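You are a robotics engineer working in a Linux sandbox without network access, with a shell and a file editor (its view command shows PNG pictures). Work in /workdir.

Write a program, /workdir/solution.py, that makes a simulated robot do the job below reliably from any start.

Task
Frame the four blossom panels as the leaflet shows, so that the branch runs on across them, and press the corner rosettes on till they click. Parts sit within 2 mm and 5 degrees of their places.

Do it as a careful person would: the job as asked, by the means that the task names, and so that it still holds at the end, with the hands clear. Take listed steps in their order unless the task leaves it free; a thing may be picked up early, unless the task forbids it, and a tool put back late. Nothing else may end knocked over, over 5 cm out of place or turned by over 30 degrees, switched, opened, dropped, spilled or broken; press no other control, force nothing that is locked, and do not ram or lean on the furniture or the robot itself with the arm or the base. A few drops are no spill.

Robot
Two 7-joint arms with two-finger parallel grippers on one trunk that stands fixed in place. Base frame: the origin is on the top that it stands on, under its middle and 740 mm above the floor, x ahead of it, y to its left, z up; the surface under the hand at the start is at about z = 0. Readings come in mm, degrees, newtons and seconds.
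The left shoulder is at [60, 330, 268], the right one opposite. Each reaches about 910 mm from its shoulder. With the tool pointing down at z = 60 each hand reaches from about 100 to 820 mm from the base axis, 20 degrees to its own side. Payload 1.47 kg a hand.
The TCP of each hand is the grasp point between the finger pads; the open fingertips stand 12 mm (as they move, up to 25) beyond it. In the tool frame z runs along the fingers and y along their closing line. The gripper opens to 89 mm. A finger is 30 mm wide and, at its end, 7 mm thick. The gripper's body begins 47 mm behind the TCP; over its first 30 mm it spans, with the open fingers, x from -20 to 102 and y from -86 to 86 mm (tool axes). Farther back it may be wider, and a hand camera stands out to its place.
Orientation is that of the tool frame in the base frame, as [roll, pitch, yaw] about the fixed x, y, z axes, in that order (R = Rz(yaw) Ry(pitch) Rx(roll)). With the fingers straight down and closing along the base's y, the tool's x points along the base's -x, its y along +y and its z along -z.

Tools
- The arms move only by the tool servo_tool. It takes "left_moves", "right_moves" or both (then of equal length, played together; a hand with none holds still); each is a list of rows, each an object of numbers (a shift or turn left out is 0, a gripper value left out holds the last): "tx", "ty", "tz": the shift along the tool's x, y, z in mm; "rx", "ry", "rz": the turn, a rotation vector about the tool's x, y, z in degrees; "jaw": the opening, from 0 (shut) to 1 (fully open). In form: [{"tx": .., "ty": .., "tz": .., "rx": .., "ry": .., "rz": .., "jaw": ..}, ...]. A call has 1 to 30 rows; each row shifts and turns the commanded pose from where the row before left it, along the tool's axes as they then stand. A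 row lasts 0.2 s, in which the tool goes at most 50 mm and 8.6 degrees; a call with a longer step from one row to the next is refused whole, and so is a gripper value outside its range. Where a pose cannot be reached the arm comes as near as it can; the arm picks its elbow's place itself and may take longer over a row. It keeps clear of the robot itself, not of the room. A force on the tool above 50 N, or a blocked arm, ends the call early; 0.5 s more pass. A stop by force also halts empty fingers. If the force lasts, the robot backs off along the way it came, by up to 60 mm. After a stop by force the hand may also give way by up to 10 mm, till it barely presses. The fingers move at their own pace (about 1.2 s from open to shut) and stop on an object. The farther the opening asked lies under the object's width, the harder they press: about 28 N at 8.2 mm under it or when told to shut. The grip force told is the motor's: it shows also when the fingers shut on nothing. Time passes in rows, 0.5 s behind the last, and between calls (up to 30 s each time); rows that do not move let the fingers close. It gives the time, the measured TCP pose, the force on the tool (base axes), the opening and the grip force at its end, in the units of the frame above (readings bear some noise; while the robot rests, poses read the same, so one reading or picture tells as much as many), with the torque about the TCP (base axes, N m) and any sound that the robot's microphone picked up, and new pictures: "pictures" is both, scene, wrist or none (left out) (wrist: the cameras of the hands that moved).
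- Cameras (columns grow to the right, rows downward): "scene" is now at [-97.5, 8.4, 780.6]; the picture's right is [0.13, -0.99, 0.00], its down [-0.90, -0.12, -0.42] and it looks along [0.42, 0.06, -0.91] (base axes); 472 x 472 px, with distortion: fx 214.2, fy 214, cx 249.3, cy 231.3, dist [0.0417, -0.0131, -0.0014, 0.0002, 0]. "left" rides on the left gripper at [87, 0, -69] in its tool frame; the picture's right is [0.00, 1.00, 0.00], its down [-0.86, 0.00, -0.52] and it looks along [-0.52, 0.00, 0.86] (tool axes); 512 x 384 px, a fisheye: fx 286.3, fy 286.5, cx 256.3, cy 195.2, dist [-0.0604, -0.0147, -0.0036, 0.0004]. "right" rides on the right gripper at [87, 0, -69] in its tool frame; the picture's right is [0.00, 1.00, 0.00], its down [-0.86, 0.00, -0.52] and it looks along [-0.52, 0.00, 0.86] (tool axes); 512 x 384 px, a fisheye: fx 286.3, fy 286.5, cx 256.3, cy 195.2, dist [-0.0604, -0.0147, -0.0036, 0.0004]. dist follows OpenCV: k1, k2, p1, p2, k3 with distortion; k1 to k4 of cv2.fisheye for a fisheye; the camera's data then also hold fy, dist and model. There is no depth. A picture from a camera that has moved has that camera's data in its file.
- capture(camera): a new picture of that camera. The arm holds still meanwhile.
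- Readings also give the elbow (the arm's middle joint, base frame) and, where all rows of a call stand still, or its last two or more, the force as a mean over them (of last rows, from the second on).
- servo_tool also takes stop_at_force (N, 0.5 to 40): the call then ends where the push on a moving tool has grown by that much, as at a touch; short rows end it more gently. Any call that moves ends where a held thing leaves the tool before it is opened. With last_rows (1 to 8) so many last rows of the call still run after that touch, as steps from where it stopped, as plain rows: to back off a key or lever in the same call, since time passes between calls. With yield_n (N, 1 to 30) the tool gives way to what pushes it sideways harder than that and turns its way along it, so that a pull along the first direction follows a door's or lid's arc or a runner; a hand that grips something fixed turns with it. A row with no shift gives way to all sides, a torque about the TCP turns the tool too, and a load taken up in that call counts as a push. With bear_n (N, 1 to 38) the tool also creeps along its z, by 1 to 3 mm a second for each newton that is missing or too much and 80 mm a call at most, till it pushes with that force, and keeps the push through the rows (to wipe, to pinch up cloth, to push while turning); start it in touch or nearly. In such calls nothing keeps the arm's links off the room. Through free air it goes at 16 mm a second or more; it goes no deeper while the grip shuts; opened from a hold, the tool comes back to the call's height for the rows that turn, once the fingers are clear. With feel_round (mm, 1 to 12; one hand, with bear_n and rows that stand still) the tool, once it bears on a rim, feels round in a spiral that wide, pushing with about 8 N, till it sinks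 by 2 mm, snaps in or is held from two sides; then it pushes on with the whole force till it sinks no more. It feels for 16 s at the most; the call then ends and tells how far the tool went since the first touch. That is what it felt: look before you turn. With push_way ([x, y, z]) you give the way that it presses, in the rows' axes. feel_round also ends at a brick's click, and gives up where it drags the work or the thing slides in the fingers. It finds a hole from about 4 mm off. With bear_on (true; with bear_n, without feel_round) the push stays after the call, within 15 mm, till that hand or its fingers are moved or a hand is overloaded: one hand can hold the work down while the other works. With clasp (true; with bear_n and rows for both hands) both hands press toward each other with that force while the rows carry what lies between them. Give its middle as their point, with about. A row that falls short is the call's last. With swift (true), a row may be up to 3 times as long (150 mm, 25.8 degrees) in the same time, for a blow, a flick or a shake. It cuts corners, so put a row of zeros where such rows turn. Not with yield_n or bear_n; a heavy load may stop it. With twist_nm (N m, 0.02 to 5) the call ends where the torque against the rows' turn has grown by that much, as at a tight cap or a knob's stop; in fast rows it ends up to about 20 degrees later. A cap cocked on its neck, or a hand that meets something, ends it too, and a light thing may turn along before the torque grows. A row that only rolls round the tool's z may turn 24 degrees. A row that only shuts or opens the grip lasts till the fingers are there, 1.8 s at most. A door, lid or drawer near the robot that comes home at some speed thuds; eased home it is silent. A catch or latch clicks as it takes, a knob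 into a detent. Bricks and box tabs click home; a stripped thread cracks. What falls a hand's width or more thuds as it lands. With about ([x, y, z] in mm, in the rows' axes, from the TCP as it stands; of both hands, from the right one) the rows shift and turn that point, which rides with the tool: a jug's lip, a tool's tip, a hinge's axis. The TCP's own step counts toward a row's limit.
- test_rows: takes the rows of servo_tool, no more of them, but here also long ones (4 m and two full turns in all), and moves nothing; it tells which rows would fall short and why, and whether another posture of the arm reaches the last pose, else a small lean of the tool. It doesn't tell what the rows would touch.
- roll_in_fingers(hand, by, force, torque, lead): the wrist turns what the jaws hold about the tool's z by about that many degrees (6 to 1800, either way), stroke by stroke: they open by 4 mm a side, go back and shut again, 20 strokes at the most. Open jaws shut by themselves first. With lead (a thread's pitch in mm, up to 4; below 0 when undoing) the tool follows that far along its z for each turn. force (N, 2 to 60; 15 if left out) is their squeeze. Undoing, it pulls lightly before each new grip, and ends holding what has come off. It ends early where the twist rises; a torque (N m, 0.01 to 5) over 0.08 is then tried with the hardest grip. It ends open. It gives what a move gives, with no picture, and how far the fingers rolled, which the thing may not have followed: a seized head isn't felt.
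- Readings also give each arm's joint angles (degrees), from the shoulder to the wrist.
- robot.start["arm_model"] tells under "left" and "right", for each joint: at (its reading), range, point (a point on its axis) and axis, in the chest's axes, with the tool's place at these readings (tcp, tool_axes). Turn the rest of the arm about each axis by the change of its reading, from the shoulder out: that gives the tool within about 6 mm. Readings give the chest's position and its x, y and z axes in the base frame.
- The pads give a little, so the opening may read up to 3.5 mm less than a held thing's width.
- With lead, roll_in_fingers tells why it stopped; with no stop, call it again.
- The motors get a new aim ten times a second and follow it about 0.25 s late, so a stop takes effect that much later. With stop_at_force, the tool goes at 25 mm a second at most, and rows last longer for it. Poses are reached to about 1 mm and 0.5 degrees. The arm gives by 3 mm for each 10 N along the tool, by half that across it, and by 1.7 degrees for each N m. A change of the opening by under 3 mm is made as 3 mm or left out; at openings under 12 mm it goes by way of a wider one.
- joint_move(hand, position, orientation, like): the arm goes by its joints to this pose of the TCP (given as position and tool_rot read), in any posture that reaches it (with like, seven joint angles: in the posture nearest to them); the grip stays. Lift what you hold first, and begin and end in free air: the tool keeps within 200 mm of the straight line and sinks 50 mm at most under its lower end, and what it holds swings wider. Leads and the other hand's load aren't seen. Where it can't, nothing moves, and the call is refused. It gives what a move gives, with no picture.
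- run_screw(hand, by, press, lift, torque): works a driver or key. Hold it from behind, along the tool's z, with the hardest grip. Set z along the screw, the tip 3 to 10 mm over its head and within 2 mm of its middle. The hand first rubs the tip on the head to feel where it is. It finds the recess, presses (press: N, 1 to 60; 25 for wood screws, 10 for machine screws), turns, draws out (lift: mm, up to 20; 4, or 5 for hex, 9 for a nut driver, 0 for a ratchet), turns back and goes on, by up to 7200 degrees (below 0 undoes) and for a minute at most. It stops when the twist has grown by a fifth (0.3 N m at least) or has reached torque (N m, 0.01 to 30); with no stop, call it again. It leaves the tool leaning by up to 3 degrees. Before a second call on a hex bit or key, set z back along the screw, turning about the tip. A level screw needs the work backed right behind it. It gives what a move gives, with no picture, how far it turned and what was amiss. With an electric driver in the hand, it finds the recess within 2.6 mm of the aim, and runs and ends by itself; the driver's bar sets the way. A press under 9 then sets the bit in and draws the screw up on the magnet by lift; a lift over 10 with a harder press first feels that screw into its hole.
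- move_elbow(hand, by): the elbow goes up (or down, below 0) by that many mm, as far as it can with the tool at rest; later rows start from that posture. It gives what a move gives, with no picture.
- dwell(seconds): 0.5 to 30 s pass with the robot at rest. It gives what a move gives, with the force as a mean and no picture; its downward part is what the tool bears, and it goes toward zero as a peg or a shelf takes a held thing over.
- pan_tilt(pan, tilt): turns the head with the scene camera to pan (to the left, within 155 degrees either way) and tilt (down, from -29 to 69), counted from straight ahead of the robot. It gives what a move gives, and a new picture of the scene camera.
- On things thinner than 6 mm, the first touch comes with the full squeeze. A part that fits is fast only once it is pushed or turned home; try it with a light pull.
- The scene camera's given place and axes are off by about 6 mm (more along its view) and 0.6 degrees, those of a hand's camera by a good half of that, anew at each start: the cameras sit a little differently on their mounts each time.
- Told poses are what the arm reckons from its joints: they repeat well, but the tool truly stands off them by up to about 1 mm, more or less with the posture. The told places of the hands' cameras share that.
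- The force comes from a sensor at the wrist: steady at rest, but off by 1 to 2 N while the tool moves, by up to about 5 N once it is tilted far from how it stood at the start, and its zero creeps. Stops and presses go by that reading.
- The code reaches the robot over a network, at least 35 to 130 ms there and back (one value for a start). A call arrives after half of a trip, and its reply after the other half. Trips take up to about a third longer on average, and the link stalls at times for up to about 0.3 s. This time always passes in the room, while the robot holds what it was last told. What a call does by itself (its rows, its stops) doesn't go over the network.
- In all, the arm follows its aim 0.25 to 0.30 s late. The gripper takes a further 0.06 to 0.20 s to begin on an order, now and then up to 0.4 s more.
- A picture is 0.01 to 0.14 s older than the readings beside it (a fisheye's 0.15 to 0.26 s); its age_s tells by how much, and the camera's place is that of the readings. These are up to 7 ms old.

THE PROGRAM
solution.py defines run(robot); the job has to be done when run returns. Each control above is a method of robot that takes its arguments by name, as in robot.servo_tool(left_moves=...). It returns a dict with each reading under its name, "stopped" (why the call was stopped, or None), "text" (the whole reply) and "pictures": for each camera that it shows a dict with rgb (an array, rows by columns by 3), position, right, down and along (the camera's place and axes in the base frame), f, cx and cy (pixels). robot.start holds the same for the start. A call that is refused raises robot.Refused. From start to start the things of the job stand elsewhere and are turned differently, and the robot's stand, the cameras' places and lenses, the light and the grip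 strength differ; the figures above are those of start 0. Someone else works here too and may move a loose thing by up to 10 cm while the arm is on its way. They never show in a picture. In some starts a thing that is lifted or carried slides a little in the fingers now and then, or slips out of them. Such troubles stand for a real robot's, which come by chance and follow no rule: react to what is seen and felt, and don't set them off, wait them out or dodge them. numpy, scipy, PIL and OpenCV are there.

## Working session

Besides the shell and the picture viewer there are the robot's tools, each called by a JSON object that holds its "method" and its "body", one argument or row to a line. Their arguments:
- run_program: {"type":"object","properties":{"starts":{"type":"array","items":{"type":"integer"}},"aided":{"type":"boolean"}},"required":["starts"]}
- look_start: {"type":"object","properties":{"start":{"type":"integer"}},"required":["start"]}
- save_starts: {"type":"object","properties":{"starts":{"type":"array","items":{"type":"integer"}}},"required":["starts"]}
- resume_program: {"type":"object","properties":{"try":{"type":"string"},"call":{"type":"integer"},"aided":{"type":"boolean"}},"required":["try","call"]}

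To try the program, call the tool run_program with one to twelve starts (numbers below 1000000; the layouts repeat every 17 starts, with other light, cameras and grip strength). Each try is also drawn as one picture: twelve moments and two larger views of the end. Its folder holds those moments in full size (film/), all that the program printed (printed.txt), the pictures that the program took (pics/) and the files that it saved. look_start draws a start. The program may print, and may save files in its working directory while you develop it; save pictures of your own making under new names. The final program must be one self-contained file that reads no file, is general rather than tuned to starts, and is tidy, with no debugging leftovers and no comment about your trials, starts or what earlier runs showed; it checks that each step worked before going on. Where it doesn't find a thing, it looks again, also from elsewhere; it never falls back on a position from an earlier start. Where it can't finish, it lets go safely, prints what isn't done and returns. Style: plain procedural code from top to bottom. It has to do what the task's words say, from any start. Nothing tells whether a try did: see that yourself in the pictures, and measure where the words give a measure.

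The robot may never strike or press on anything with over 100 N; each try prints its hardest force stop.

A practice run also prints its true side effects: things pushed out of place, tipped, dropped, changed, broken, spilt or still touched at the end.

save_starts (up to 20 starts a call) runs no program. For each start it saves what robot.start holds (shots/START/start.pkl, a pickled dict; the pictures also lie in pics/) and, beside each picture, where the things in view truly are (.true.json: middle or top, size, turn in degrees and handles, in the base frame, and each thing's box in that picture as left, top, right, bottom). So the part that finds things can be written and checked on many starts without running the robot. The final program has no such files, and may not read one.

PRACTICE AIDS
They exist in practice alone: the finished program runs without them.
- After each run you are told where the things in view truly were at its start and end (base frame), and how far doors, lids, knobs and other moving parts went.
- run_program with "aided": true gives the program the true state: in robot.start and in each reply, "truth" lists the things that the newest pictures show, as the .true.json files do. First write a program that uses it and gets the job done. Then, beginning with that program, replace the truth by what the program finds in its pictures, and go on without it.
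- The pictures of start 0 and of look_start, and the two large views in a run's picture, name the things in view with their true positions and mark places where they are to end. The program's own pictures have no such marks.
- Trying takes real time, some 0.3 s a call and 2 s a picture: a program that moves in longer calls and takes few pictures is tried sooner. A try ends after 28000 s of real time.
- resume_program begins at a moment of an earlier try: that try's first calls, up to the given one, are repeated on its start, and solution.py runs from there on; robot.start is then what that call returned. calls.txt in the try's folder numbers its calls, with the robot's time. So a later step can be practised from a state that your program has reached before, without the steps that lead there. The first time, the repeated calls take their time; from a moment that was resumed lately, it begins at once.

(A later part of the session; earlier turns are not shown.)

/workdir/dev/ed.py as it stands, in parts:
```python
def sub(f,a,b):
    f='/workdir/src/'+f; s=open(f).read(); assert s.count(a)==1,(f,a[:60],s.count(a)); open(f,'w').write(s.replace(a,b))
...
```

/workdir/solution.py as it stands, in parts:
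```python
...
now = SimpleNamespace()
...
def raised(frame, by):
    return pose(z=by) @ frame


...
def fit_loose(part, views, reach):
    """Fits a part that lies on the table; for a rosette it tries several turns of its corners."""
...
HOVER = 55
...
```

```bash
cd /workdir && cat src/d_arm.py src/e_plan.py
```

```text
# ---------------------------------------------------------------- the arms and the room round them

FINGERS_DOWN = pose(roll=180)
SURVEY_HEIGHT = 330
POST = [(octagon(46), 0, 55), (oblong(-30, 70, -29, 29), 55, 108)]


def finger_length(gap):
    """How far the fingertips stand beyond the TCP at this opening."""
    return np.interp(gap, [0, 24, 36, 46.5, 67, 89], [24.4, 25.2, 24.6, 23.3, 19.5, 12.3])


def hand_balls(gap):
    """Balls (x, y, z, radius) in the tool frame that fill out the hand."""
    balls = [(0, 0, -132, 54), (0, 0, -180, 48), (0, 0, -235, 50), (90, 0, -72, 27), (58, 0, -98, 28)]
    for side in (-1, 1):
        balls += [(x, side * (gap / 2 + 4), finger_length(gap) - 7, 7) for x in (-9, 9)]
        balls += [(0, side * (gap / 2 + 6), -15, 17), (0, side * (35 + 0.35 * gap), -60, 20), (0, side * 18, -64, 22)]
        balls += [(x, side * 26, -94, 26) for x in (-15, 15)]
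    return np.array(balls, float)


def load_balls(kind, grip):
    """Balls in the tool frame that fill out a part held with this grip."""
    length, width = SIZE[kind]
    along = np.linspace(10 - length / 2, length / 2 - 10, length // 20 + 1)
    centres = carried(grip, [(x, y, 10) for x in along for y in {12 - width / 2, width / 2 - 12}])
    return np.c_[centres, np.full(len(centres), 15)]


def set_up_arm(hand):
    model = now.robot.start["arm_model"][hand]
    chest = np.array(now.read["chest position"], float)
    points, axes = np.array(model["point"]) + chest, unit(np.array(model["axis"], float))
    twists = np.zeros((7, 4, 4))
    twists[:, :3, :3] = np.cross(np.eye(3), axes[:, None])
    twists[:, :3, 3] = np.cross(points, axes)
    home = np.eye(4)
    home[:3, :3] = Rotation.from_matrix(np.array(model["tool_axes"]).T).as_matrix()
    home[:3, 3] = model["tcp"] + chest
    return SimpleNamespace(
        points=points, axes=axes, twists=twists, home=home, zero=np.array(model["at"]),
        limits=np.array(model["range"]), foot=points[0, :2], aim=tool_pose(hand),
        mount=CAMERA_MOUNT, table_tint=None, parked=False, load=None, grip=None, tried=[])


def arm_at(hand, joints):
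    """The tool's pose and the joints' points and axes at these joint angles."""
    arm = now.arms[hand]
    turn = np.radians(joints - arm.zero)[:, None, None]
    frames = np.eye(4) + np.sin(turn) * arm.twists + (1 - np.cos(turn)) * (arm.twists @ arm.twists)
    for i in range(1, 7):
        frames[i] = frames[i - 1] @ frames[i]
    points = np.einsum("nij,nj->ni", frames[:, :3, :3], arm.points) + frames[:, :3, 3]
    return frames[6] @ arm.home, points, np.einsum("nij,nj->ni", frames[:, :3, :3], arm.axes)


def joints_along(hand, joints, path, spare=0, free=np.ones(7)):
    """The angles with which the free joints would follow a path, or None where they could not."""
    limits, track = now.arms[hand].limits, []
    for goal in path:
        for _ in range(8):
            tool, points, axes = arm_at(hand, joints)
            turn = cv2.Rodrigues(goal[:3, :3] @ tool[:3, :3].T)[0].ravel()
            error = np.r_[(goal[:3, 3] - tool[:3, 3]) / 300, turn]
            if norm(error) < 0.004:
                break
            rates = np.c_[np.cross(axes, tool[:3, 3] - points) / 300, axes] * free[:, None]
            joints = joints + np.degrees(rates @ np.linalg.solve(rates.T @ rates + 1e-3 * np.eye(6), error))
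        else:
            return None
        stretched = joints[3] < 25 + spare
        if stretched or min((joints - limits[:, 0]).min(), (limits[:, 1] - joints).min()) < 3 + spare:
            return None
        track.append(joints)
    return track


def link_balls(hand, joints):
    """Balls in the base frame that fill out the arm from above the shoulder to the wrist."""
    shoulder, elbow, wrist, flange = arm_at(hand, joints)[1][[1, 3, 5, 6]]
    centres = [shoulder + (elbow - shoulder) * s for s in (0.7, 1)]
    centres += [elbow + (wrist - elbow) * s for s in (0.2, 0.4, 0.6, 0.8, 1)] + [flange]
    return np.c_[centres, [60, 80, 80, 70, 60, 60, 60, 50]]


def balls_at(frame, balls):
    return np.c_[carried(frame, balls[:, :3]), balls[:, 3]]


def room_solids():
    """The walls round the table and the robot's own stand."""
    x, y = np.array(now.table_size) / 2
    walls = [oblong(-3000, 3000, y, 3000)] + [oblong(s * (x + 250), s * 3000, -3000, 3000) for s in (-1, 1)]
    solids = [solids_at(now.table, [(wall, -1000, 2000) for wall in walls]), solids_at(np.eye(4), POST),
              solids_at(pose(4, pitch=-7.5), [(octagon(28), 100, 900)])]
    solids += [solids_at(pose(*arm.foot), [(octagon(68), 0, 13), (octagon(51), 0, 320)]) for arm in now.arms.values()]
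    return np.vstack(solids)


def leaflet_solid(frame):
    length, depth = SIZE["leaflet"]
    gable = [(-depth / 2, 0), (depth / 2, 0), (4, LEAFLET_HEIGHT), (-4, LEAFLET_HEIGHT)]
    return solids_at(frame @ pose(yaw=90, roll=90), [(gable, -length / 2, length / 2)])


def clearance(hand, path, balls, track=None, other_arm=True):
    """The least gap on a path to what stands fixed; given the joints' track, also to the other arm."""
    own = np.vstack([balls_at(tool, balls) for tool in path] + [link_balls(hand, joints) for joints in track or []])
    other = OTHER[hand]
    theirs = np.array([[*now.arms[other].foot, 268, 128]])
    if track and other_arm:
        theirs = np.vstack([theirs, link_balls(other, joint_angles(other)), balls_at(tool_pose(other), hand_balls(89))])
    gaps = (norm(own[:, None, :3] - theirs[:, :3], axis=2) - theirs[:, 3]).min(1)
    return (np.minimum(gaps, distance_to(now.tall, own[:, :3])) - own[:, 3]).min() + now.daring


def to_polar(hand, tool):
    """A tool pose as seen from the arm's foot: radius, bearing, height, wrist turn, pitch, roll."""
    x, y = tool[:2, 3] - now.arms[hand].foot
    bearing = np.degrees(np.arctan2(y, x))
    roll, pitch, yaw = Rotation.from_matrix((tool @ FINGERS_DOWN)[:3, :3]).as_euler("xyz", degrees=True)
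    return np.array([np.hypot(x, y), bearing, tool[2, 3], wrapped(yaw - bearing), pitch, roll])


def from_polar(hand, polar):
    radius, bearing, height, turn, pitch, roll = polar
    x, y = now.arms[hand].foot + radius * np.array([np.cos(np.radians(bearing)), np.sin(np.radians(bearing))])
    return pose(x, y, height, bearing + turn, pitch, roll) @ FINGERS_DOWN


def line(start, end, stride=35):
    """The poses on the straight way to `end`, one for each row."""
    step = step_between(start, end)
    count = int(max(norm(step[:3]) / stride, norm(step[3:]) / 7)) + 1
    return [start @ from_step(step * i / count) for i in range(1, count + 1)]


def arc(hand, start, end):
    """The poses on the way round the arm's foot between two polar poses, one for each row."""
    radius, bearing, height, turn, pitch, roll = end - start
    length = norm([radius, np.radians(bearing) * max(start[0], end[0]), height])
    count = int(max(length / 40, (np.hypot(bearing + turn, pitch) + abs(roll)) / 8)) + 1
    return [from_polar(hand, start + (end - start) * i / count) for i in range(1, count + 1)]


def upright(hand, tool):
    """The joint angles for a tool pose with the elbow straight up; None where there are none."""
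    _, bearing, _, turn, _, _ = to_polar(hand, tool)
    joints = np.array([-OUTWARD[hand] * bearing, 0, 0, 130, 0, 50, OUTWARD[hand] * np.clip(turn, -160, 160)])
    track = joints_along(hand, joints, line(arm_at(hand, joints)[0], tool, 60), free=np.arange(7) != 2)
    return track and track[-1]


def lifted(polar, height):
    """A polar pose raised toward this height, as far as the arm's length allows."""
    ceiling = np.sqrt(max(675 ** 2 - polar[0] ** 2, 0))
    return np.r_[polar[:2], max(polar[2], min(height, ceiling)), polar[3:]]


def ways(hand, joints, start, end):
    """Ways from one pose to another, the plainest first. Each is a list of legs: up, across, down."""
    first, last = to_polar(hand, start), to_polar(hand, end)
    wrist = OUTWARD[hand] * joints[6]
    first[3] = wrist + wrapped(first[3] - wrist)
    middle = (first[1] + last[1]) / 2
    turning_places = [None] + [(radius, bearing) for radius in (420, 320, 510, 245)
                               for bearing in (middle, first[1], last[1])]
    top = max(first[2], last[2])
    for place, height in product(turning_places, dict.fromkeys((top, 0, max(top, 200), max(top, 380)))):
        up, down = lifted(first, height), lifted(last, height)
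        stops = [up, down]
        if place is not None:
            stops[1:1] = [np.r_[place, max(height, stop[2]), stop[3:]] for stop in (up, down)]
        across = [tool for a, b in zip(stops, stops[1:]) for tool in arc(hand, a, b)]
        rise = [arc(hand, first, up)] if up[2] > first[2] + 1 else []
        fall = [arc(hand, down, last)] if down[2] > last[2] + 1 else []
        yield rise + [across] + fall


def free_ways(hand, joints, start, end, balls, spare=0):
    """The ways that are free and in reach by the model, each with the joint angles at its end.

    With `spare`, they keep that many more mm from obstacles and degrees from the joints' limits."""
    if clearance(hand, [end], balls) < 1 + spare:
        return
    margin = min(16, clearance(hand, [start, end], balls) - 6) + spare
    link_margin = min(margin, min(2, clearance(hand, [start], balls, [joints]) - 6) + spare)
    tries = 0
    for legs in ways(hand, joints, start, end):
        path = sum(legs, [])
        if clearance(hand, path, balls) < margin:
            continue
        track = joints_along(hand, joints, path, spare)
        if track is not None and clearance(hand, path, balls, track) >= link_margin:
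            yield legs, track[-1]
        tries += 1
        if tries == (10 if spare else 30):
            return


# ---------------------------------------------------------------- moving

def tool_pose(hand):
    roll, pitch, yaw = now.read[hand + "_tool_rot"]
    return pose(*now.read[hand + "_position"], yaw, pitch, roll)


def joint_angles(hand):
    return np.array(now.read[hand + "_joint angles"], float)


def finger_gap(hand):
    return now.read[hand + "_finger_gap"]


def rows_for(start, path):
    names = ("tx", "ty", "tz", "rx", "ry", "rz")
    return [dict(zip(names, step_between(a, b).tolist())) for a, b in zip([start] + path, path)]


def servo(hand, rows, **options):
    now.read = now.robot.servo_tool(**{hand + "_moves": rows}, **options)


def in_reach(hand, legs):
    """Asks the robot whether it could follow these legs."""
    stride = -(-sum(map(len, legs)) // (30 - len(legs)))
    path = [tool for leg in legs for tool in leg[::-stride][::-1]]
    rows = rows_for(now.arms[hand].aim, path)
    return "fall short" not in now.robot.test_rows(**{hand + "_moves": rows})["text"]


def follow(hand, path):
    """Moves the tool through free air along these poses. Where it falls short, its aim is what it reached."""
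    arm = now.arms[hand]
    arm.parked = False
    for i in range(0, len(path), 30):
        piece = path[i:i + 30]
        servo(hand, rows_for(arm.aim, piece))
        miss = step_between(piece[-1], tool_pose(hand))
        short = norm(miss[:3]) > 5 or norm(miss[3:]) > 2
        arm.aim = tool_pose(hand) if short or now.read["stopped"] else piece[-1]
        if now.read["stopped"]:
            raise Trouble(now.read["stopped"])


def move(hand, goal, stride=35):
    follow(hand, line(now.arms[hand].aim, goal, stride))


def feel(hand, path, force):
    """Moves the tool gently along these poses till it meets this force. Tells whether it did."""
    arm = now.arms[hand]
    servo(hand, rows_for(arm.aim, path), stop_at_force=force)
    stopped = now.read["stopped"]
    arm.aim = tool_pose(hand) if stopped else path[-1]
    if stopped and "as was asked" not in stopped:
        raise Trouble(stopped)
    return bool(stopped)


def lower(hand, by, force):
    """Lowers the tool till it has gone this far or meets this force. Tells whether it met it."""
    arm = now.arms[hand]
    start = arm.aim
    met = feel(hand, line(start, raised(start, -by), max(1.5, by / 29)), force)
    arm.aim = raised(start, arm.aim[2, 3] - start[2, 3])
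    return met


def rise_to(hand, height):
    arm = now.arms[hand]
    if height > arm.aim[2, 3]:
        move(hand, raised(arm.aim, height - arm.aim[2, 3]), 15 if arm.load else 35)


def own_balls(hand):
    arm = now.arms[hand]
    balls = hand_balls(finger_gap(hand))
    return balls if arm.load is None else np.vstack([balls, load_balls(arm.load.kind, arm.grip)])


def travel(hand, goal):
    """Takes the tool to a pose round whatever is in the way. Tells whether it got there."""
    arm = now.arms[hand]
    for legs, _ in islice(free_ways(hand, joint_angles(hand), arm.aim, goal, own_balls(hand)), 8):
        if in_reach(hand, legs):
            for leg in legs:
                follow(hand, leg)
            arm.aim = arm.aim @ from_step(0.3 * step_between(arm.aim, tool_pose(hand)))
            return norm(step_between(goal, arm.aim)[:3]) < 10
    return False


def set_gap(hand, gap):
    servo(hand, [{"jaw": float(np.clip(gap / 89, 0, 1))}])


def straighten(hand):
    """Undoes the twist that builds up in the upper arm, so that the elbow is up and no joint runs out."""
    if abs(joint_angles(hand)[2]) < 20:
        return
    for lift in (0, 40, 90):
        aim = raised(now.arms[hand].aim, lift)
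        rise, goal = joints_along(hand, joint_angles(hand), line(now.arms[hand].aim, aim)), upright(hand, aim)
        if rise is None or goal is None or abs(goal[6] - rise[-1][6]) > 120 or max(goal[3], abs(goal[6])) > 162:
            return
        track = list(np.linspace(rise[-1], goal, 12))
        path = [arm_at(hand, between)[0] for between in track]
        if clearance(hand, path, own_balls(hand), track) > 8 and min(tool[2, 3] for tool in path) > 95:
            rise_to(hand, aim[2, 3])
            turn = Rotation.from_matrix(aim[:3, :3]).as_euler("xyz", degrees=True)
            with suppress(now.robot.Refused):
                now.read = now.robot.joint_move(
                    hand=hand, position=aim[:3, 3].tolist(), orientation=turn.tolist(), like=goal.tolist())
            return


def roam(hand, goal):
    """Travels with an empty hand, and untwists the arm at both ends of the way."""
    straighten(hand)
    arrived = travel(hand, goal)
    straighten(hand)
    return arrived


def park(hand):
    """Folds an arm up on its own side, out of the other's way."""
    if now.arms[hand].parked:
        return
    for bearing, radius in ((70, 270), (40, 260), (15, 260), (0, 260), (-20, 260)):
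        if roam(hand, from_polar(hand, [radius, OUTWARD[hand] * bearing, SURVEY_HEIGHT, 0, 0, 0])):
            break
    now.arms[hand].parked = True


# ---------------------------------------------------------------- planning a transfer

HOVER = 55
GRIP_HEIGHT = {"panel": 6.5, "long": 11, "short": 11, "rosette": 2}
# Where along a part to grip it so that the camera sees its near end; the best place first.
SIGHTED_SHIFTS = {"panel": (-18, -4, 14, 32), "long": (50, 64, 80), "short": (8, 24, 42, 60), "rosette": (0,)}
BLIND_SHIFTS = {"panel": (50, -34, -50), "long": (20, -20, -60, 100), "short": (-25, -55), "rosette": (-8, 8)}
PEG_PLAY = 0.6


def free_seats(part):
    """The poses on the board in which this part may still go."""
    if part.kind == "panel":
        seats = [pose(POCKET_X[list(BLOSSOMS).index(part.name)], 0, POCKET_FLOOR, 90)]
    elif part.kind == "long":
        seats = [pose(0, s * (PEG_Y + PEG_PLAY), BOARD_TOP, yaw) for s in (-1, 1) for yaw in (0, 180)]
    elif part.kind == "short":
        seats = [pose(s * (PEG_X + PEG_PLAY), 0, BOARD_TOP, yaw) for s in (-1, 1) for yaw in (90, 270)]
    else:
        seats = [pose(x, y, FRAME_TOP, yaw) for x, y in CORNERS for yaw in np.arange(22.5, 360, 45)]
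    return [seat for seat in seats if all(norm(seat[:2, 3] - done.seat[:2, 3]) > 5 for done in seated(part.kind))]


def grasps(kind, awkward):
    """Tool poses in a part's frame, each with a cost. Awkward ones will do only to move it aside."""
    shifts = SIGHTED_SHIFTS[kind] + (BLIND_SHIFTS[kind] if awkward else ())
    leans = (0, 15, -12, 30) + ((-24, 42, 52) if awkward else ())
    turns = range(0, 360, 45 if kind == "rosette" else 180)
    for turn, shift, lean, higher in product(turns, shifts, leans, (0, 3) if awkward else (0,)):
        low_corner = 15 * abs(np.sin(np.radians(lean)))
        ahead = shift + (np.clip(lean / 2.5, -11, 11) if kind == "rosette" else 0)
        tips = pose(yaw=turn) @ pose(ahead, 0, GRIP_HEIGHT[kind] + higher + low_corner, pitch=-lean) @ FINGERS_DOWN
        cost = abs(lean) / (10 if awkward else 4) + abs(shift - shifts[0]) / 30 + higher
        yield tips @ pose(z=-finger_length(SIZE[kind][1])), cost


def strain(hand, tools):
    """How hard these tool poses are for an arm; infinite where they are plainly out of its reach."""
    wrist = tools[..., :3, 3] - 247 * tools[..., :3, 2] - [*now.arms[hand].foot, 268]
    radius = norm(wrist[..., :2], axis=-1)
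    turn = wrapped(np.degrees(np.arctan2(tools[..., 1, 0], tools[..., 0, 0]) - np.arctan2(wrist[..., 1], wrist[..., 0])))
    possible = (radius > 190) & (abs(norm(wrist, axis=-1) - 488) < 252) & (abs(turn) < 165)
    return np.where(possible, ((radius - 450) / 230) ** 4 + (turn / 150) ** 4, np.inf)


def low_things(but):
    """The board and the parts, with room for flutes and blossoms."""
    solids = [solids_at(now.board.pose, PRISMS["board"] + PEGS)]
    solids += [solids_at(part.pose, [(outline, low, high + 2.5) for outline, low, high in PRISMS[part.kind]])
               for part in now.parts if part is not but]
    return np.vstack(solids)


def opening_for(hand, part, tool):
    """How far to open to take a part with the tool at this pose; None where there is no room."""
    things = low_things(part)
    for gap, margin in ((SIZE[part.kind][1] + 15, 3), (SIZE[part.kind][1] + 8, 1)):
        tip, balls = finger_length(gap), hand_balls(gap)
        fingers = [(x, side * (gap / 2 + radius), tip - back, radius) for x in (-11.5, -4, 4, 11.5)
                   for side in (-1, 1) for back, radius in ((3, 3.5), (11, 3.5), (25, 7))]
        body = balls_at(tool, balls[balls[:, 2] < -40])
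        low = np.vstack([balls_at(tool, np.array(fingers)), body])
        if ((distance_to(things, low[:, :3]) - low[:, 3]).min() > margin and (body[:, 2] - body[:, 3]).min() > 15
                and clearance(hand, [tool, raised(tool, HOVER)], balls) >= 4):
            return gap
    return None


def hover_over(target):
    return pose(z=HOVER + 3 - target[2, 3]) @ target


def rehearse(hand, part, grasp, gap, target):
    """Goes through a transfer in the model and asks the robot. Returns the stage that fails, if any."""
    empty = hand_balls(gap)
    loaded = np.vstack([empty, load_balls(part.kind, inv(grasp))])
    over_part, at_part = raised(part.pose, HOVER) @ grasp, part.pose @ grasp
    over_target, at_target = hover_over(target) @ grasp, target @ grasp
    if clearance(hand, [over_target, at_target], loaded) < 4:
        return "put"
    park(OTHER[hand])
    legs, joints, start = [], joint_angles(hand), now.arms[hand].aim
    for stage, over, at, balls in (("take", over_part, at_part, empty), ("put", over_target, at_target, loaded)):
        way = next(free_ways(hand, joints, start, over, balls, spare=3), None)
        dip = line(over, at) + line(at, over)
        track = way and joints_along(hand, way[1], dip)
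        if not track or clearance(hand, dip, empty, track) < 0:
            return stage
        legs, joints, start = legs + way[0] + [line(over, at), line(at, over)], track[-1], over
        if not in_reach(hand, legs):
            return stage
    return None


def alike(tools, others):
    """For each pose, how many of the others are much the same."""
    apart = (tools[..., None, :3, :] - np.reshape(others, (-1, 4, 4))[:, :3]) * [60, 60, 60, 1]
    return (norm(apart, axis=(-2, -1)) < 22).sum(-1)


def plan_transfer(part, targets, costs, awkward):
    """The easiest way that works to bring a part to one of these poses; None if there is none.

    What has been tried before, and is needed again because it failed, counts as less easy."""
    takes, table = [], []
    for (grasp, cost), hand in product(list(grasps(part.kind, awkward)), HANDS):
        tool, tried = part.pose @ grasp, now.arms[hand].tried
        cost += strain(hand, tool) + 0.5 * now.arms[hand].parked + alike(tool, tried)
        gap = np.isfinite(cost) and opening_for(hand, part, tool)
        if gap:
            takes.append((hand, grasp, gap))
            cost += gap < SIZE[part.kind][1] + 10
            table.append(cost + costs + strain(hand, targets @ grasp) + alike(targets @ grasp, tried))
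    table = np.array(table)
    for _ in range(150):
        if not np.isfinite(table).any():
            break
        take, index = np.unravel_index(table.argmin(), table.shape)
        hand, grasp, gap = takes[take]
        failed = rehearse(hand, part, grasp, gap, targets[index])
        if failed is None:
            return SimpleNamespace(hand=hand, grasp=grasp, gap=gap, target=targets[index], seat=None,
                                   cost=table[take, index])
        table[take, index if failed == "put" else slice(None)] = np.inf
        table[take] += 0.1
    return None


def free_spots(part):
    """Level poses on the table at which a part would lie well clear of everything else."""
    length, width = SIZE[part.kind]
    x, y = np.array(now.table_size) / 2 - 60
    places = np.array([now.table @ pose(*at) for at in product(np.arange(-x, x, 35), np.arange(-y, y, 35))])
    spots = (places[:, None] @ [pose(yaw=yaw) for yaw in range(0, 45 if part.kind == "rosette" else 360, 30)]).reshape(-1, 4, 4)
    things = low_things(part)
    for along in np.linspace(-1, 1, length // 30 + 1) * (length - width) / 2:
        points = (spots @ [along, 0, 8, 1])[:, :3]
        on_top = (abs(carried(inv(now.table), points)[:, :2]) < (x, y)).all(1)
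        spots = spots[on_top & (distance_to(things, points * [1, 1, 0] + [0, 0, 11]) > width / 2 + 28)
                      & (distance_to(now.tall, points) > width / 2 + 75)]
    return spots


def can_seat(hand, kind, grasp, seat):
    """Whether a hand could hold a part at its seat with this grasp."""
    target = now.board.pose @ seat
    loaded = np.vstack([hand_balls(SIZE[kind][1] + 8), load_balls(kind, inv(grasp))])
    tools = [hover_over(target) @ grasp, target @ grasp]
    if not np.isfinite(strain(hand, tools[1])) or clearance(hand, tools, loaded) < 4:
        return False
    track = [upright(hand, tool) for tool in tools]
    return all(joints is not None for joints in track) and clearance(hand, tools, loaded, track, other_arm=False) >= 5


def plan_relay(part):
    """A transfer to a free spot from which the part is easy to bring to its seat."""
    spots = free_spots(part)
    onward = np.full(len(spots), np.inf)
    for (grasp, cost), hand in product(list(grasps(part.kind, False)), HANDS):
        seats = [seat for seat in free_seats(part) if can_seat(hand, part.kind, grasp, seat)]
        if seats:
            cost += strain(hand, now.board.pose @ np.array(seats) @ grasp).min()
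            onward = np.minimum(onward, cost + 2 * strain(hand, spots @ grasp))
    onward += norm(spots[:, :2, 3] - part.pose[:2, 3], axis=1) / 400 + 5 * alike(spots, part.pose)
    return plan_transfer(part, spots, onward, True)


def plan_for(part):
    """Straight to the seat, unless it is much easier, or only possible, by way of a spot on the table."""
    plan = plan_transfer(part, now.board.pose @ np.array(free_seats(part)), 0, False)
    if plan:
        plan.seat = inv(now.board.pose) @ plan.target
    if plan is None or plan.cost > 5:
        relay = plan_relay(part)
        if relay and (plan is None or relay.cost + 2 < plan.cost):
            return relay
    return plan
```

```bash
cd /workdir && cat src/f_job.py; cat src/z_dev.py; cat dev/drop.py; cat build.sh
```

```text
# ---------------------------------------------------------------- handling the parts

# How far a held part may have slid, in the tool's axes at the fingertips.
IN_FINGERS = np.array([6, 0.6, 3, 0.4, 5, 0.4])
# How far a part may be from its seat once it is let go.
NEAR_SEAT = {"panel": np.array([2, 2, 2, 2, 1, 1]), "long": np.array([2, 2, 1, 0.3, 1, 1])}
NEAR_SEAT["short"] = NEAR_SEAT["long"]
# How high above its seat a part first meets the pocket's rim or the pegs' tips.
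ENTRY = {"panel": 3, "long": 28, "short": 18, "rosette": 8}
# Tries beside the measured place: along the tool's x and across it. The far ones land on the rim.
SEARCH = [(0, 0), (0, 3), (0, 0), (1, 0), (-1, 0), (0, 1), (0, -1), (0, -3), (0, 0), (2.2, 0), (-2.2, 0), (0, 0)]


def underside(part, frame):
    """The corners of a part's underside, if it were at this pose."""
    length, width = SIZE[part.kind]
    return carried(frame, [(x * length / 2, y * width / 2, 0) for x in (-1, 1) for y in (-1, 1)])


def lowest_fingertip(tool, gap):
    return carried(tool, [(x, 0, finger_length(gap)) for x in (-15, 15)])[:, 2].min()


def holds(hand):
    load = now.arms[hand].load
    return load is not None and abs(finger_gap(hand) - SIZE[load.kind][1]) < 4


def see_held(hand):
    """Measures how the part sits in the fingers, looking farther afield if it has slid. Returns the view."""
    arm, view = now.arms[hand], look(hand)
    part = arm.load
    if not holds(hand):
        raise Trouble(f"the {part.kind} has slipped out of the fingers")
    tips = view.tool @ pose(z=finger_length(view.gap) - 4)
    spread = IN_FINGERS * ([0.5, 1, 0.4, 1, 0.3, 1] if part.kind == "rosette" else 1)
    best, found = 0.5, None
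    part.pose = view.tool @ arm.grip
    if visible_edges(view, part)[0].sum() < 16:
        return view
    for reach in (4, 12, 30):
        part.pose = view.tool @ arm.grip
        quality = fit(part, [view], spread, reach, tips)
        if quality > best:
            best, found = quality + 0.03, part.pose
        if best > 0.8:
            break
    if found is None:
        raise Trouble(f"the {part.kind} does not sit in the fingers as it should")
    part.pose, arm.grip = found, inv(view.tool) @ found
    return view


def see_board(view, reach):
    level = pose(*now.board.pose[:2, 3], yaw=yaw_of(now.board.pose))
    put_board(level)
    if fit(now.board, [view], BOARD_NEARBY, reach) < 0.4:
        put_board(level)
        raise Trouble("the board is not where it was")


def lies_as_planned(hand, part):
    """Measures a part on the table from close by. Tells whether it lies much as was thought."""
    planned, name, view = part.pose, part.name, look(hand)
    if fit_loose(part, [view], 10) < 0.5:
        raise Trouble(f"the {part.kind} is not where it was")
    if part.kind == "panel":
        name_panel(part, [view])
    change = step_between(planned, part.pose)
    return part.name == name and norm(change[:2]) < 5 and abs(change[5]) < 6


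def take(part, plan):
    """Picks a part up. Returns False, with nothing touched, if the plan turns out not to suit."""
    hand, arm = plan.hand, now.arms[plan.hand]
    set_gap(hand, plan.gap)
    over_part = raised(part.pose, HOVER) @ plan.grasp
    arrived = roam(hand, over_part)
    if arrived:
        move(hand, over_part)
        if not part.astray and not lies_as_planned(hand, part):
            return False
    arm.tried += [part.pose @ plan.grasp, plan.target @ plan.grasp]
    if not arrived or rehearse(hand, part, plan.grasp, plan.gap, plan.target):
        return False
    move(hand, raised(part.pose, HOVER - 15) @ plan.grasp)
    if lower(hand, HOVER - 15, 6) and tool_pose(hand)[2, 3] > (part.pose @ plan.grasp)[2, 3] + 3.5:
        raise Trouble(f"the fingers met something above the {part.kind}")
    set_gap(hand, 0)
    slid = step_between(part.pose @ plan.grasp, tool_pose(hand))
    arm.load, arm.grip = part, inv(plan.grasp @ from_step(slid * [1, 0, 1, 0, 1, 0]))
    part.astray = True
    if not holds(hand):
        raise Trouble(f"the fingers missed the {part.kind}")
    rise_to(hand, arm.aim[2, 3] + HOVER)
    try:
        see_held(hand)
    except Trouble:
        if holds(hand):
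            lower(hand, HOVER, 8)
            let_go(hand, 12)
        raise
    return True


def let_go(hand, extra):
    """Opens the fingers by a little and draws them straight up."""
    arm = now.arms[hand]
    arm.load.pose = tool_pose(hand) @ arm.grip
    set_gap(hand, SIZE[arm.load.kind][1] + extra)
    arm.load = None
    rise_to(hand, arm.aim[2, 3] + HOVER + 10)


def set_down(hand, spot):
    """Lays the held part on the table."""
    arm, part = now.arms[hand], now.arms[hand].load
    if not travel(hand, hover_over(spot) @ inv(arm.grip)):
        raise Trouble(f"no way to lay the {part.kind} down")
    move(hand, raised(spot, 25) @ inv(arm.grip), 15)
    lower(hand, 27, 8)
    let_go(hand, 12)
    part.pose, part.astray = pose(*part.pose[:2, 3], yaw=yaw_of(part.pose)), False


def line_up(hand, goal):
    """Brings the held part to a pose as exactly as the joints allow."""
    arm = now.arms[hand]
    tool = goal @ inv(arm.grip)
    move(hand, tool, 10)
    for _ in range(4):
        miss = underside(arm.load, tool_pose(hand) @ arm.grip) - underside(arm.load, goal)
        if abs(miss[:, :2]).max() < 0.55:
            break
        move(hand, arm.aim @ from_step(0.6 * step_between(tool_pose(hand), tool)))


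def off_seat(part, seat):
    """How far a part's corners are from their places: the most sideways, and the most upward."""
    miss = underside(part, inv(now.board.pose @ seat) @ part.pose) - underside(part, np.eye(4))
    return abs(miss[:, :2]).max(), miss[:, 2].max()


def slide_onto_pegs(hand, seat):
    """Lowers a moulding onto its pegs till the fingers are just above the panels.

    It is drawn outward and rocked in, one end after the other, so that the corner laps do not catch."""
    arm = now.arms[hand]
    if lower(hand, ENTRY[arm.load.kind] + 3 - 12.5, 8):
        return
    outward = 1.8 * np.sign(seat[:2, 1] @ seat[:2, 3])
    depth = lowest_fingertip(arm.aim, finger_gap(hand)) - 28
    tilt = np.degrees(depth / (SIZE[arm.load.kind][0] - 48))
    path = [arm.aim]
    for along, share, pitch in ((-2, 0, 0), (-2, 0.5, tilt), (2, 0.5, tilt), (2, 1, 0), (0, 1, 0)):
        path += line(path[-1], arm.aim @ arm.grip @ pose(along, outward, -share * depth, pitch=pitch) @ inv(arm.grip), 1.5)
    feel(hand, path[1:], 15)


def insert(hand, seat):
    """Brings the held part over its seat and lets it in, trying again where it catches.

    A pocket is so shallow that, in doubt, a panel counts as in only if it lies lower than it did on the rim."""
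    arm, part = now.arms[hand], now.arms[hand].load
    if not travel(hand, hover_over(now.board.pose @ seat) @ inv(arm.grip)):
        raise Trouble(f"no way to the {part.kind}'s seat")
    see_board(see_held(hand), 12)
    above = raised(seat, ENTRY[part.kind] + 3)
    move(hand, now.board.pose @ raised(above, 2) @ inv(arm.grip), 12)
    low_enough = {"panel": 1.1, "long": 15, "short": 9, "rosette": 5.5}[part.kind]
    seated_height = (now.board.pose @ seat @ inv(arm.grip))[2, 3]
    for along, across in SEARCH:
        see_board(see_held(hand), 6)
        aside = unit(arm.aim[:3, :2].T * [1, 1, 0]).T @ (along, across)
        line_up(hand, pose(*aside) @ now.board.pose @ above)
        if part.kind in ("long", "short"):
            slide_onto_pegs(hand, seat)
        else:
            lower(hand, ENTRY[part.kind] + 3 + (2.5 if part.kind == "panel" else -1), 7)
        see_board(see_held(hand), 10)
        sideways, upward = off_seat(part, seat)
        if part.kind == "panel":
            upward = max(upward - 2.2, tool_pose(hand)[2, 3] - seated_height)
        if sideways < (2.2 if part.kind == "panel" else 5) and upward < low_enough:
            let_go(hand, 7)
            return
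        if part.kind == "panel":
            low_enough = np.clip(upward - 2.2, low_enough, 3.2)
        rise_to(hand, (now.board.pose @ raised(above, 2) @ inv(arm.grip))[2, 3])
    raise Trouble(f"the {part.kind} will not go in")


def press(point, force):
    """Presses on a point of the board with shut fingers. Returns the height reached and what was heard."""
    tips = (now.board.pose @ pose(*point))[:3, 3]
    options = []
    for hand, lean in product(HANDS, (0, 10, -10, 20, -20)):
        for yaw in (yaw_of(now.arms[hand].aim), *range(0, 360, 30)):
            tool = pose(*tips, yaw=yaw, pitch=-lean) @ FINGERS_DOWN @ pose(z=-finger_length(0))
            cost = strain(hand, tool) + abs(lean) / 3 + norm(step_between(now.arms[hand].aim, tool)) / 150
            if np.isfinite(cost) and clearance(hand, [tool], hand_balls(0)) > 4:
                options.append((cost, hand, tool))
    for _, hand, tool in sorted(options, key=lambda option: option[0]):
        park(OTHER[hand])
        set_gap(hand, 0)
        if roam(hand, raised(tool, 25)) and in_reach(hand, [[tool]]):
            break
    else:
        raise Trouble("no way to press there")
    move(hand, raised(tool, 12))
    lower(hand, 43, force)
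    height, heard = tool_pose(hand)[2, 3] + point[2] - tool[2, 3], now.read.get("heard") or ""
    rise_to(hand, tool[2, 3] + 40)
    return height, heard


def lies_in_seat(part, seat, views):
    """Tells whether these pictures show a part lying in its seat."""
    before = part.pose
    part.seat, part.pose = seat, now.board.pose @ seat
    quality = fit(part, views, NEAR_SEAT[part.kind], 8)
    sideways, upward = off_seat(part, seat)
    part.seat, part.pose = None, before
    return quality > 0.4 and (sideways < 2 and upward < 3.2 if part.kind == "panel" else sideways < 4.5 and upward < 6)


def press_on(seat):
    """Presses a rosette till it clicks; one that is home already shows by its height."""
    for force in (33, 40):
        height, heard = press((*seat[:2, 3], ROSETTE_TOP), force)
        if abs(height - ROSETTE_TOP) > 3.5:
            raise Trouble("the rosette is not on its peg")
        if "snap" in heard:
            return
    if height > ROSETTE_TOP + 1.6:
        raise Trouble("the rosette will not click")


def finish(part, seat, views):
    """Makes sure that a part which has been let go is home in this seat."""
    if part.kind == "rosette":
        press_on(seat)
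    elif not lies_in_seat(part, seat, views):
        raise Trouble(f"the {part.kind} does not lie in its seat")
    part.seat, part.pose, part.astray = seat, now.board.pose @ seat, False


def fit_part(part, hand, seat):
    """Puts the held part into its seat and makes sure of it."""
    insert(hand, seat)
    part.pose, view = now.board.pose @ seat, look(hand)
    see_board(view, 10)
    finish(part, seat, [view])


def advance(kind):
    """Brings one part of this kind to its seat or to a handier spot. A part that lies astray goes first.

    Where there is no way with the usual margin round the hand, it dares a few mm less."""
    for hand in HANDS:
        straighten(hand)
    loose = [part for part in loose_parts() if part.kind == kind and free_seats(part)]
    loose.sort(key=lambda part: min(norm(part.pose[:2, 3] - arm.aim[:2, 3]) for arm in now.arms.values()))
    for daring, part in product((0, 7), strays() or loose):
        now.daring = daring
        plan = plan_relay(part) if part.astray else plan_for(part)
        if plan is None:
            continue
        if take(part, plan):
            if plan.seat is None:
                set_down(plan.hand, plan.target)
            else:
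                fit_part(part, plan.hand, plan.seat)
        return
    raise Trouble(f"no {kind} found that a hand can take")


def put_aside(hand):
    """Lays the held part on the handiest free spot or, with no way to one, on what is under it."""
    arm = now.arms[hand]
    rise_to(hand, (hover_over(arm.aim @ arm.grip) @ inv(arm.grip))[2, 3] + 50)
    spots = free_spots(arm.load)
    tools = spots @ inv(arm.grip)
    order = np.argsort(strain(hand, tools) + norm(tools[:, :3] - arm.aim[:3], axis=(1, 2)) / 200)
    for spot in spots[order[:40]]:
        if travel(hand, hover_over(spot) @ inv(arm.grip)):
            set_down(hand, spot)
            return
    lower(hand, (arm.aim @ arm.grip)[2, 3] + 2, 5)
    let_go(hand, 8)


def free_hands():
    """Lays down what is held, notes where something has slipped out, and lifts the hands clear."""
    for hand, arm in now.arms.items():
        if holds(hand):
            put_aside(hand)
        elif arm.load is not None:
            arm.load.pose, arm.load = tool_pose(hand) @ arm.grip, None
        rise_to(hand, 100)


# ---------------------------------------------------------------- the job

MOST_TROUBLES = 12


def survey(shift):
    """Pictures of the whole table from above, taken all round each arm's foot."""
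    views = []
    for hand in sorted(HANDS, key=lambda hand: now.arms[hand].parked):
        park(OTHER[hand])
        set_gap(hand, 89)
        out = OUTWARD[hand]
        for bearing in (-70, -35, 0, 35, 70):
            for radius in (400 + 3 * shift, 270):
                if roam(hand, from_polar(hand, [radius, out * (bearing + shift), SURVEY_HEIGHT, -out * 90, -28, 0])):
                    views.append(look(hand))
                    break
    return views


def close_views(place, shift):
    """Close pictures of a place with each camera, the wrist turned three ways."""
    views = []
    for hand in sorted(HANDS, key=lambda hand: now.arms[hand].parked):
        radius, bearing = to_polar(hand, place)[:2]
        park(OTHER[hand])
        set_gap(hand, 89)
        for turn in (-110, 0, 110):
            for nearer, height in ((0, 140), (60, 200), (120, 260)):
                if roam(hand, from_polar(hand, [np.clip(radius - nearer, 290, 620), bearing, height, turn + 2 * shift, 0, 0])):
                    views.append(look(hand))
                    break
    return views


def seek(part, shift):
    """Looks round the place where a part left the fingers. Tells whether it lies on something there."""
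    views = close_views(part.pose, shift)
    put_board(pose(*now.board.pose[:2, 3], yaw=yaw_of(now.board.pose)))
    fit(now.board, views, BOARD_NEARBY, 12)
    if not locate(part, views, 55 + 3 * abs(shift)) or underside(part, part.pose)[:, 2].max() < 7:
        return False
    for seat in free_seats(part):
        if norm((now.board.pose @ seat - part.pose)[:3, 3]) < 8:
            with suppress(Trouble):
                finish(part, seat, views_of(part, views, 3))
            break
    return True


def set_up(robot):
    now.robot, now.read = robot, robot.start
    now.leaflet, now.board, now.parts, now.calibrated, now.daring = None, None, [], False, 0
    now.arms = {hand: set_up_arm(hand) for hand in HANDS}
    now.table, now.table_size = find_table(robot.start["pictures"]["scene"])
    now.tall = room_solids()


def take_stock(attempt):
    """Frees the hands and finds the board and the parts afresh, each time from somewhat other places."""
    shift = (0, 12, -12)[attempt % 3]
    free_hands()
    lost = strays()
    if lost and seek(lost[0], shift):
        return
    views = survey(shift)
    find_board(views)
    if not now.calibrated:
        calibrate(views + close_views(now.board.pose, shift))
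        now.calibrated = True
    find_parts(views)
    if lost and sum(part.kind == lost[0].kind for part in now.parts) < COUNT[lost[0].kind]:
        now.parts += lost
        raise Trouble(f"the {lost[0].kind} that fell is not to be seen")


def run(robot):
    set_up(robot)
    troubles, known = 0, False
    for _ in range(60):
        missing = [kind for kind, count in COUNT.items() if len(seated(kind)) < count]
        if not missing or troubles > MOST_TROUBLES:
            break
        try:
            if not known:
                take_stock(troubles)
            advance(missing[0])
            known = True
        except Trouble as trouble:
            print("Trouble:", trouble)
            troubles, known = troubles + 1, False
    with suppress(Trouble):
        free_hands()
        for hand in HANDS:
            park(hand)
    for kind, count in COUNT.items():
        if len(seated(kind)) < count:
            print(f"Not done: {count - len(seated(kind))} of {count} {kind} parts are not in place.")


# ======================= development logging (not part of the final program)
import pickle, time, traceback, copy
_V, _LOG = [], []
def _say(*a):
    _LOG.append('%5.0f v%d ' % (now.read['clock'], len(_V) - 1) + ' '.join(str(x) for x in a))
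def _r(x, n=1): return np.round(np.asarray(x, float), n).tolist()
def _wrap(name, after):
    f = globals()[name]
    def g(*a, **k):
        out = f(*a, **k); after(out, *a, **k); return out
    globals()[name] = g
def _state():
    return dict(board=now.board and now.board.pose.copy(), parts=[copy.copy(p) for p in now.parts], tall=now.tall, mounts={h: a.mount for h, a in now.arms.items()},
                grips={h: (a.grip, a.load and [p is a.load for p in now.parts].index(True)) for h, a in now.arms.items()})
_wrap('look', lambda v, h: _V.append(dict(hand=h, lens=v.lens, tool=v.tool, gap=v.gap, state=_state(), clock=now.read['clock'], read={k: x for k, x in now.read.items() if k != 'pictures'})))
_fit = fit
def fit(item, views, spread, reach=8, axes=None):
    p = item.pose; q = _fit(item, views, spread, reach, axes)
    if len(views) == 1: _say('   fit', item.name, 'q%.2f' % q, _r(step_between(p, item.pose)))
    return q
_wrap('calibrate', lambda o, v: _say('mounts', len(v), [_r(step_between(CAMERA_MOUNT, now.arms[h].mount), 2) for h in HANDS]))
_wrap('find_parts', lambda o, v: _say('parts', [(p.name, *_r(p.pose[:3, 3], 0), round(yaw_of(p.pose))) for p in now.parts if p.seat is None]))
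_wrap('plan_for', lambda p, part: _say('PLAN', part.name, _r(part.pose[:2, 3], 0), p and ('relay' if p.seat is None else 'direct', _r(p.cost), p.hand, 'gap', p.gap, 'shift', _r(norm(p.grasp[:2, 3]), 0), 'pick', _r(to_polar(p.hand, part.pose @ p.grasp)[:5], 0), 'put', _r(to_polar(p.hand, p.target @ p.grasp)[:5], 0))))
_wrap('off_seat', lambda o, part, seat: _say('  off_seat', part.name, _r(o), _r(step_between(now.board.pose @ seat, part.pose))))
_wrap('line_up', lambda o, h, goal: _say('  line_up', _r(step_between(goal, tool_pose(h) @ now.arms[h].grip), 2)))
_wrap('lower', lambda o, h, by, force: _say('  lower', _r(by), o, now.read[h + '_position'], 'F', now.read[h + '_ft_force'], now.read.get('heard', '')))
_wrap('press', lambda o, *a: _say('  press', o))
_wrap('fit_part', lambda o, part, *a: _say('DONE', part.name))
_wrap('locate', lambda o, p, v, s: _say('LOCATE', p.name, o, _r(now.debug, 2), _r(p.pose[:3, 3]), _r(Rotation.from_matrix(p.pose[:3, :3]).as_euler('xyz', degrees=True)), len(v)))
_wrap('feel', lambda o, h, path, f: f == 15 and _say('  rock', o, now.read[h + '_position'], 'F', now.read[h + '_ft_force']))
_wrap('plan_relay', lambda p, part: part.astray and _say('STRAY PLAN', part.name, p and (_r(p.cost), p.hand, 'gap', p.gap, 'grasp', _r(p.grasp[:3, 3], 0), 'pick', _r(to_polar(p.hand, part.pose @ p.grasp), 0))))
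MOST_TROUBLES = 4

_wrap('servo', lambda o, h, rows, **k: (now.read['stopped'] and 'as was asked' not in now.read['stopped'] or now.read.get('heard')) and _say('  !!', h, now.read['stopped'], now.read.get('heard'), now.read[h + '_position'], len(rows)))
_wrap('set_gap', lambda o, h, g: g == 0 and now.read[h + '_finger_gap'] > 5 and _say('  grip', h))
_wrap('travel', lambda o, h, g: o or _say('  no travel', h, _r(to_polar(h, g), 0)))
_re = straighten
def straighten(h):
    q = joint_angles(h); _re(h)
    if abs(q[2]) > 20: _say('  elbow', h, *q.round().astype(int), '->', *joint_angles(h).round().astype(int), _r(step_between(now.arms[h].aim, tool_pose(h))), now.read['stopped'] or '')
_T = Trouble.__init__
def _ti(self, *a): _T(self, *a); _say('TROUBLE', *a)
Trouble.__init__ = _ti
_run = run
class _Spy:
    def __init__(s, r): s._r = r
    def __getattr__(s, n): return getattr(s._r, n)
    def test_rows(s, **k):
        o = s._r.test_rows(**k)
        if 'fall short' in o['text']: _say('  TEST', list(k), len(list(k.values())[0]), o['text'][:420].replace('\n', ' '))
        return o
def run(robot):
    robot = _Spy(robot)
    t = time.process_time()
    try: _run(robot)
    except Exception: _say(traceback.format_exc()); print(traceback.format_exc()[-700:])
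    _say('END cpu %.0f' % (time.process_time() - t), {k: len(seated(k)) for k in COUNT}); print(_LOG[-1])
    open('log.txt', 'w').write('\n'.join(_LOG) + '\n')
    pickle.dump(dict(start=robot.start, views=_V), open('views.pkl', 'wb'))
MOST_TROUBLES = 30
_ins, _dropped = insert, {}
def insert(hand, seat):
    arm = now.arms[hand]; part = arm.load; n = len(seated(part.kind))
    key = (part.kind, n)
    if key not in _dropped and key in DROPS:
        _dropped[key] = 1
        rng = np.random.default_rng(int(now.read['clock'] * 10))
        for _ in range(10):
            goal = pose(*rng.normal(0, 35, 2), rng.uniform(0, 20)) @ hover_over(now.board.pose @ pose(*seat[:2, 3] * -0.3) @ seat @ pose(yaw=rng.normal(0, 20))) @ inv(arm.grip)
            if travel(hand, goal):
                set_gap(hand, 89); servo(hand, [{}] * 3)
                raise Trouble('DROPPED ' + part.name)
    _ins(hand, seat)
DROPS = [('panel', 0), ('panel', 2), ('panel', 3), ('long', 0), ('long', 1), ('short', 0), ('short', 1), ('rosette', 0), ('rosette', 1), ('rosette', 3)]
#!/bin/sh
cd /workdir
cat src/a_base.py src/b_cam.py src/c_fit.py src/c_stray.py src/d_arm.py src/e_plan.py src/f_job.py > solution.py
[ "$1" = final ] || cat src/z_dev.py >> solution.py
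[ "$1" = drop ] && cat dev/drop.py >> solution.py
python3 -c "import ast;ast.parse(open('solution.py').read())"
```

```bash
cd /workdir && PYTHONPATH=dev python3 - <<'E'
from ed import *
sub('src/f_job.py','''    if fit_loose(part, [view], 10) < 0.5:
        raise Trouble''','''    if fit_loose(part, [view], 10) < 0.5:
        now.arms[hand].tried.append(raised(view.tool, -HOVER))
        raise Trouble''')
E
cat dev/ed.py; sed -i 's/^MOST_TROUBLES = 4/MOST_TROUBLES = 6/' src/z_dev.py; ./build.sh; grep -n "tried.append" solution.py
```

```text
def sub(f,a,b):
    f='/workdir/src/'+f; s=open(f).read(); assert s.count(a)==1,(f,a[:60],s.count(a)); open(f,'w').write(s.replace(a,b))
def repl(f,name,new):
    """replace the top-level function `name`"""
    import re
    f='/workdir/src/'+f; s=open(f).read(); m=re.search(r'^def %s\(.*?(?=^\n\n\S|\Z)'%name,s,re.S|re.M); assert m,name
    open(f,'w').write(s[:m.start()]+new.strip('\n')+'\n'+s[m.end():])
Traceback (most recent call last):
  File "<stdin>", line 2, in <module>
  File "/workdir/dev/ed.py", line 2, in sub
    f='/workdir/src/'+f; s=open(f).read(); assert s.count(a)==1,(f,a[:60],s.count(a)); open(f,'w').write(s.replace(a,b))
                           ~~~~^^^
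FileNotFoundError: [Errno 2] No such file or directory: '/workdir/src/src/f_job.py'
```

```bash
cd /workdir && PYTHONPATH=dev python3 - <<'E'
from ed import *
sub('f_job.py','''    if fit_loose(part, [view], 10) < 0.5:
        raise Trouble''','''    if fit_loose(part, [view], 10) < 0.5:
        now.arms[hand].tried.append(raised(view.tool, -HOVER))
        raise Trouble''')
E
./build.sh; grep -n "tried.append" solution.py
```

```text
1254:        now.arms[hand].tried.append(raised(view.tool, -HOVER))
```

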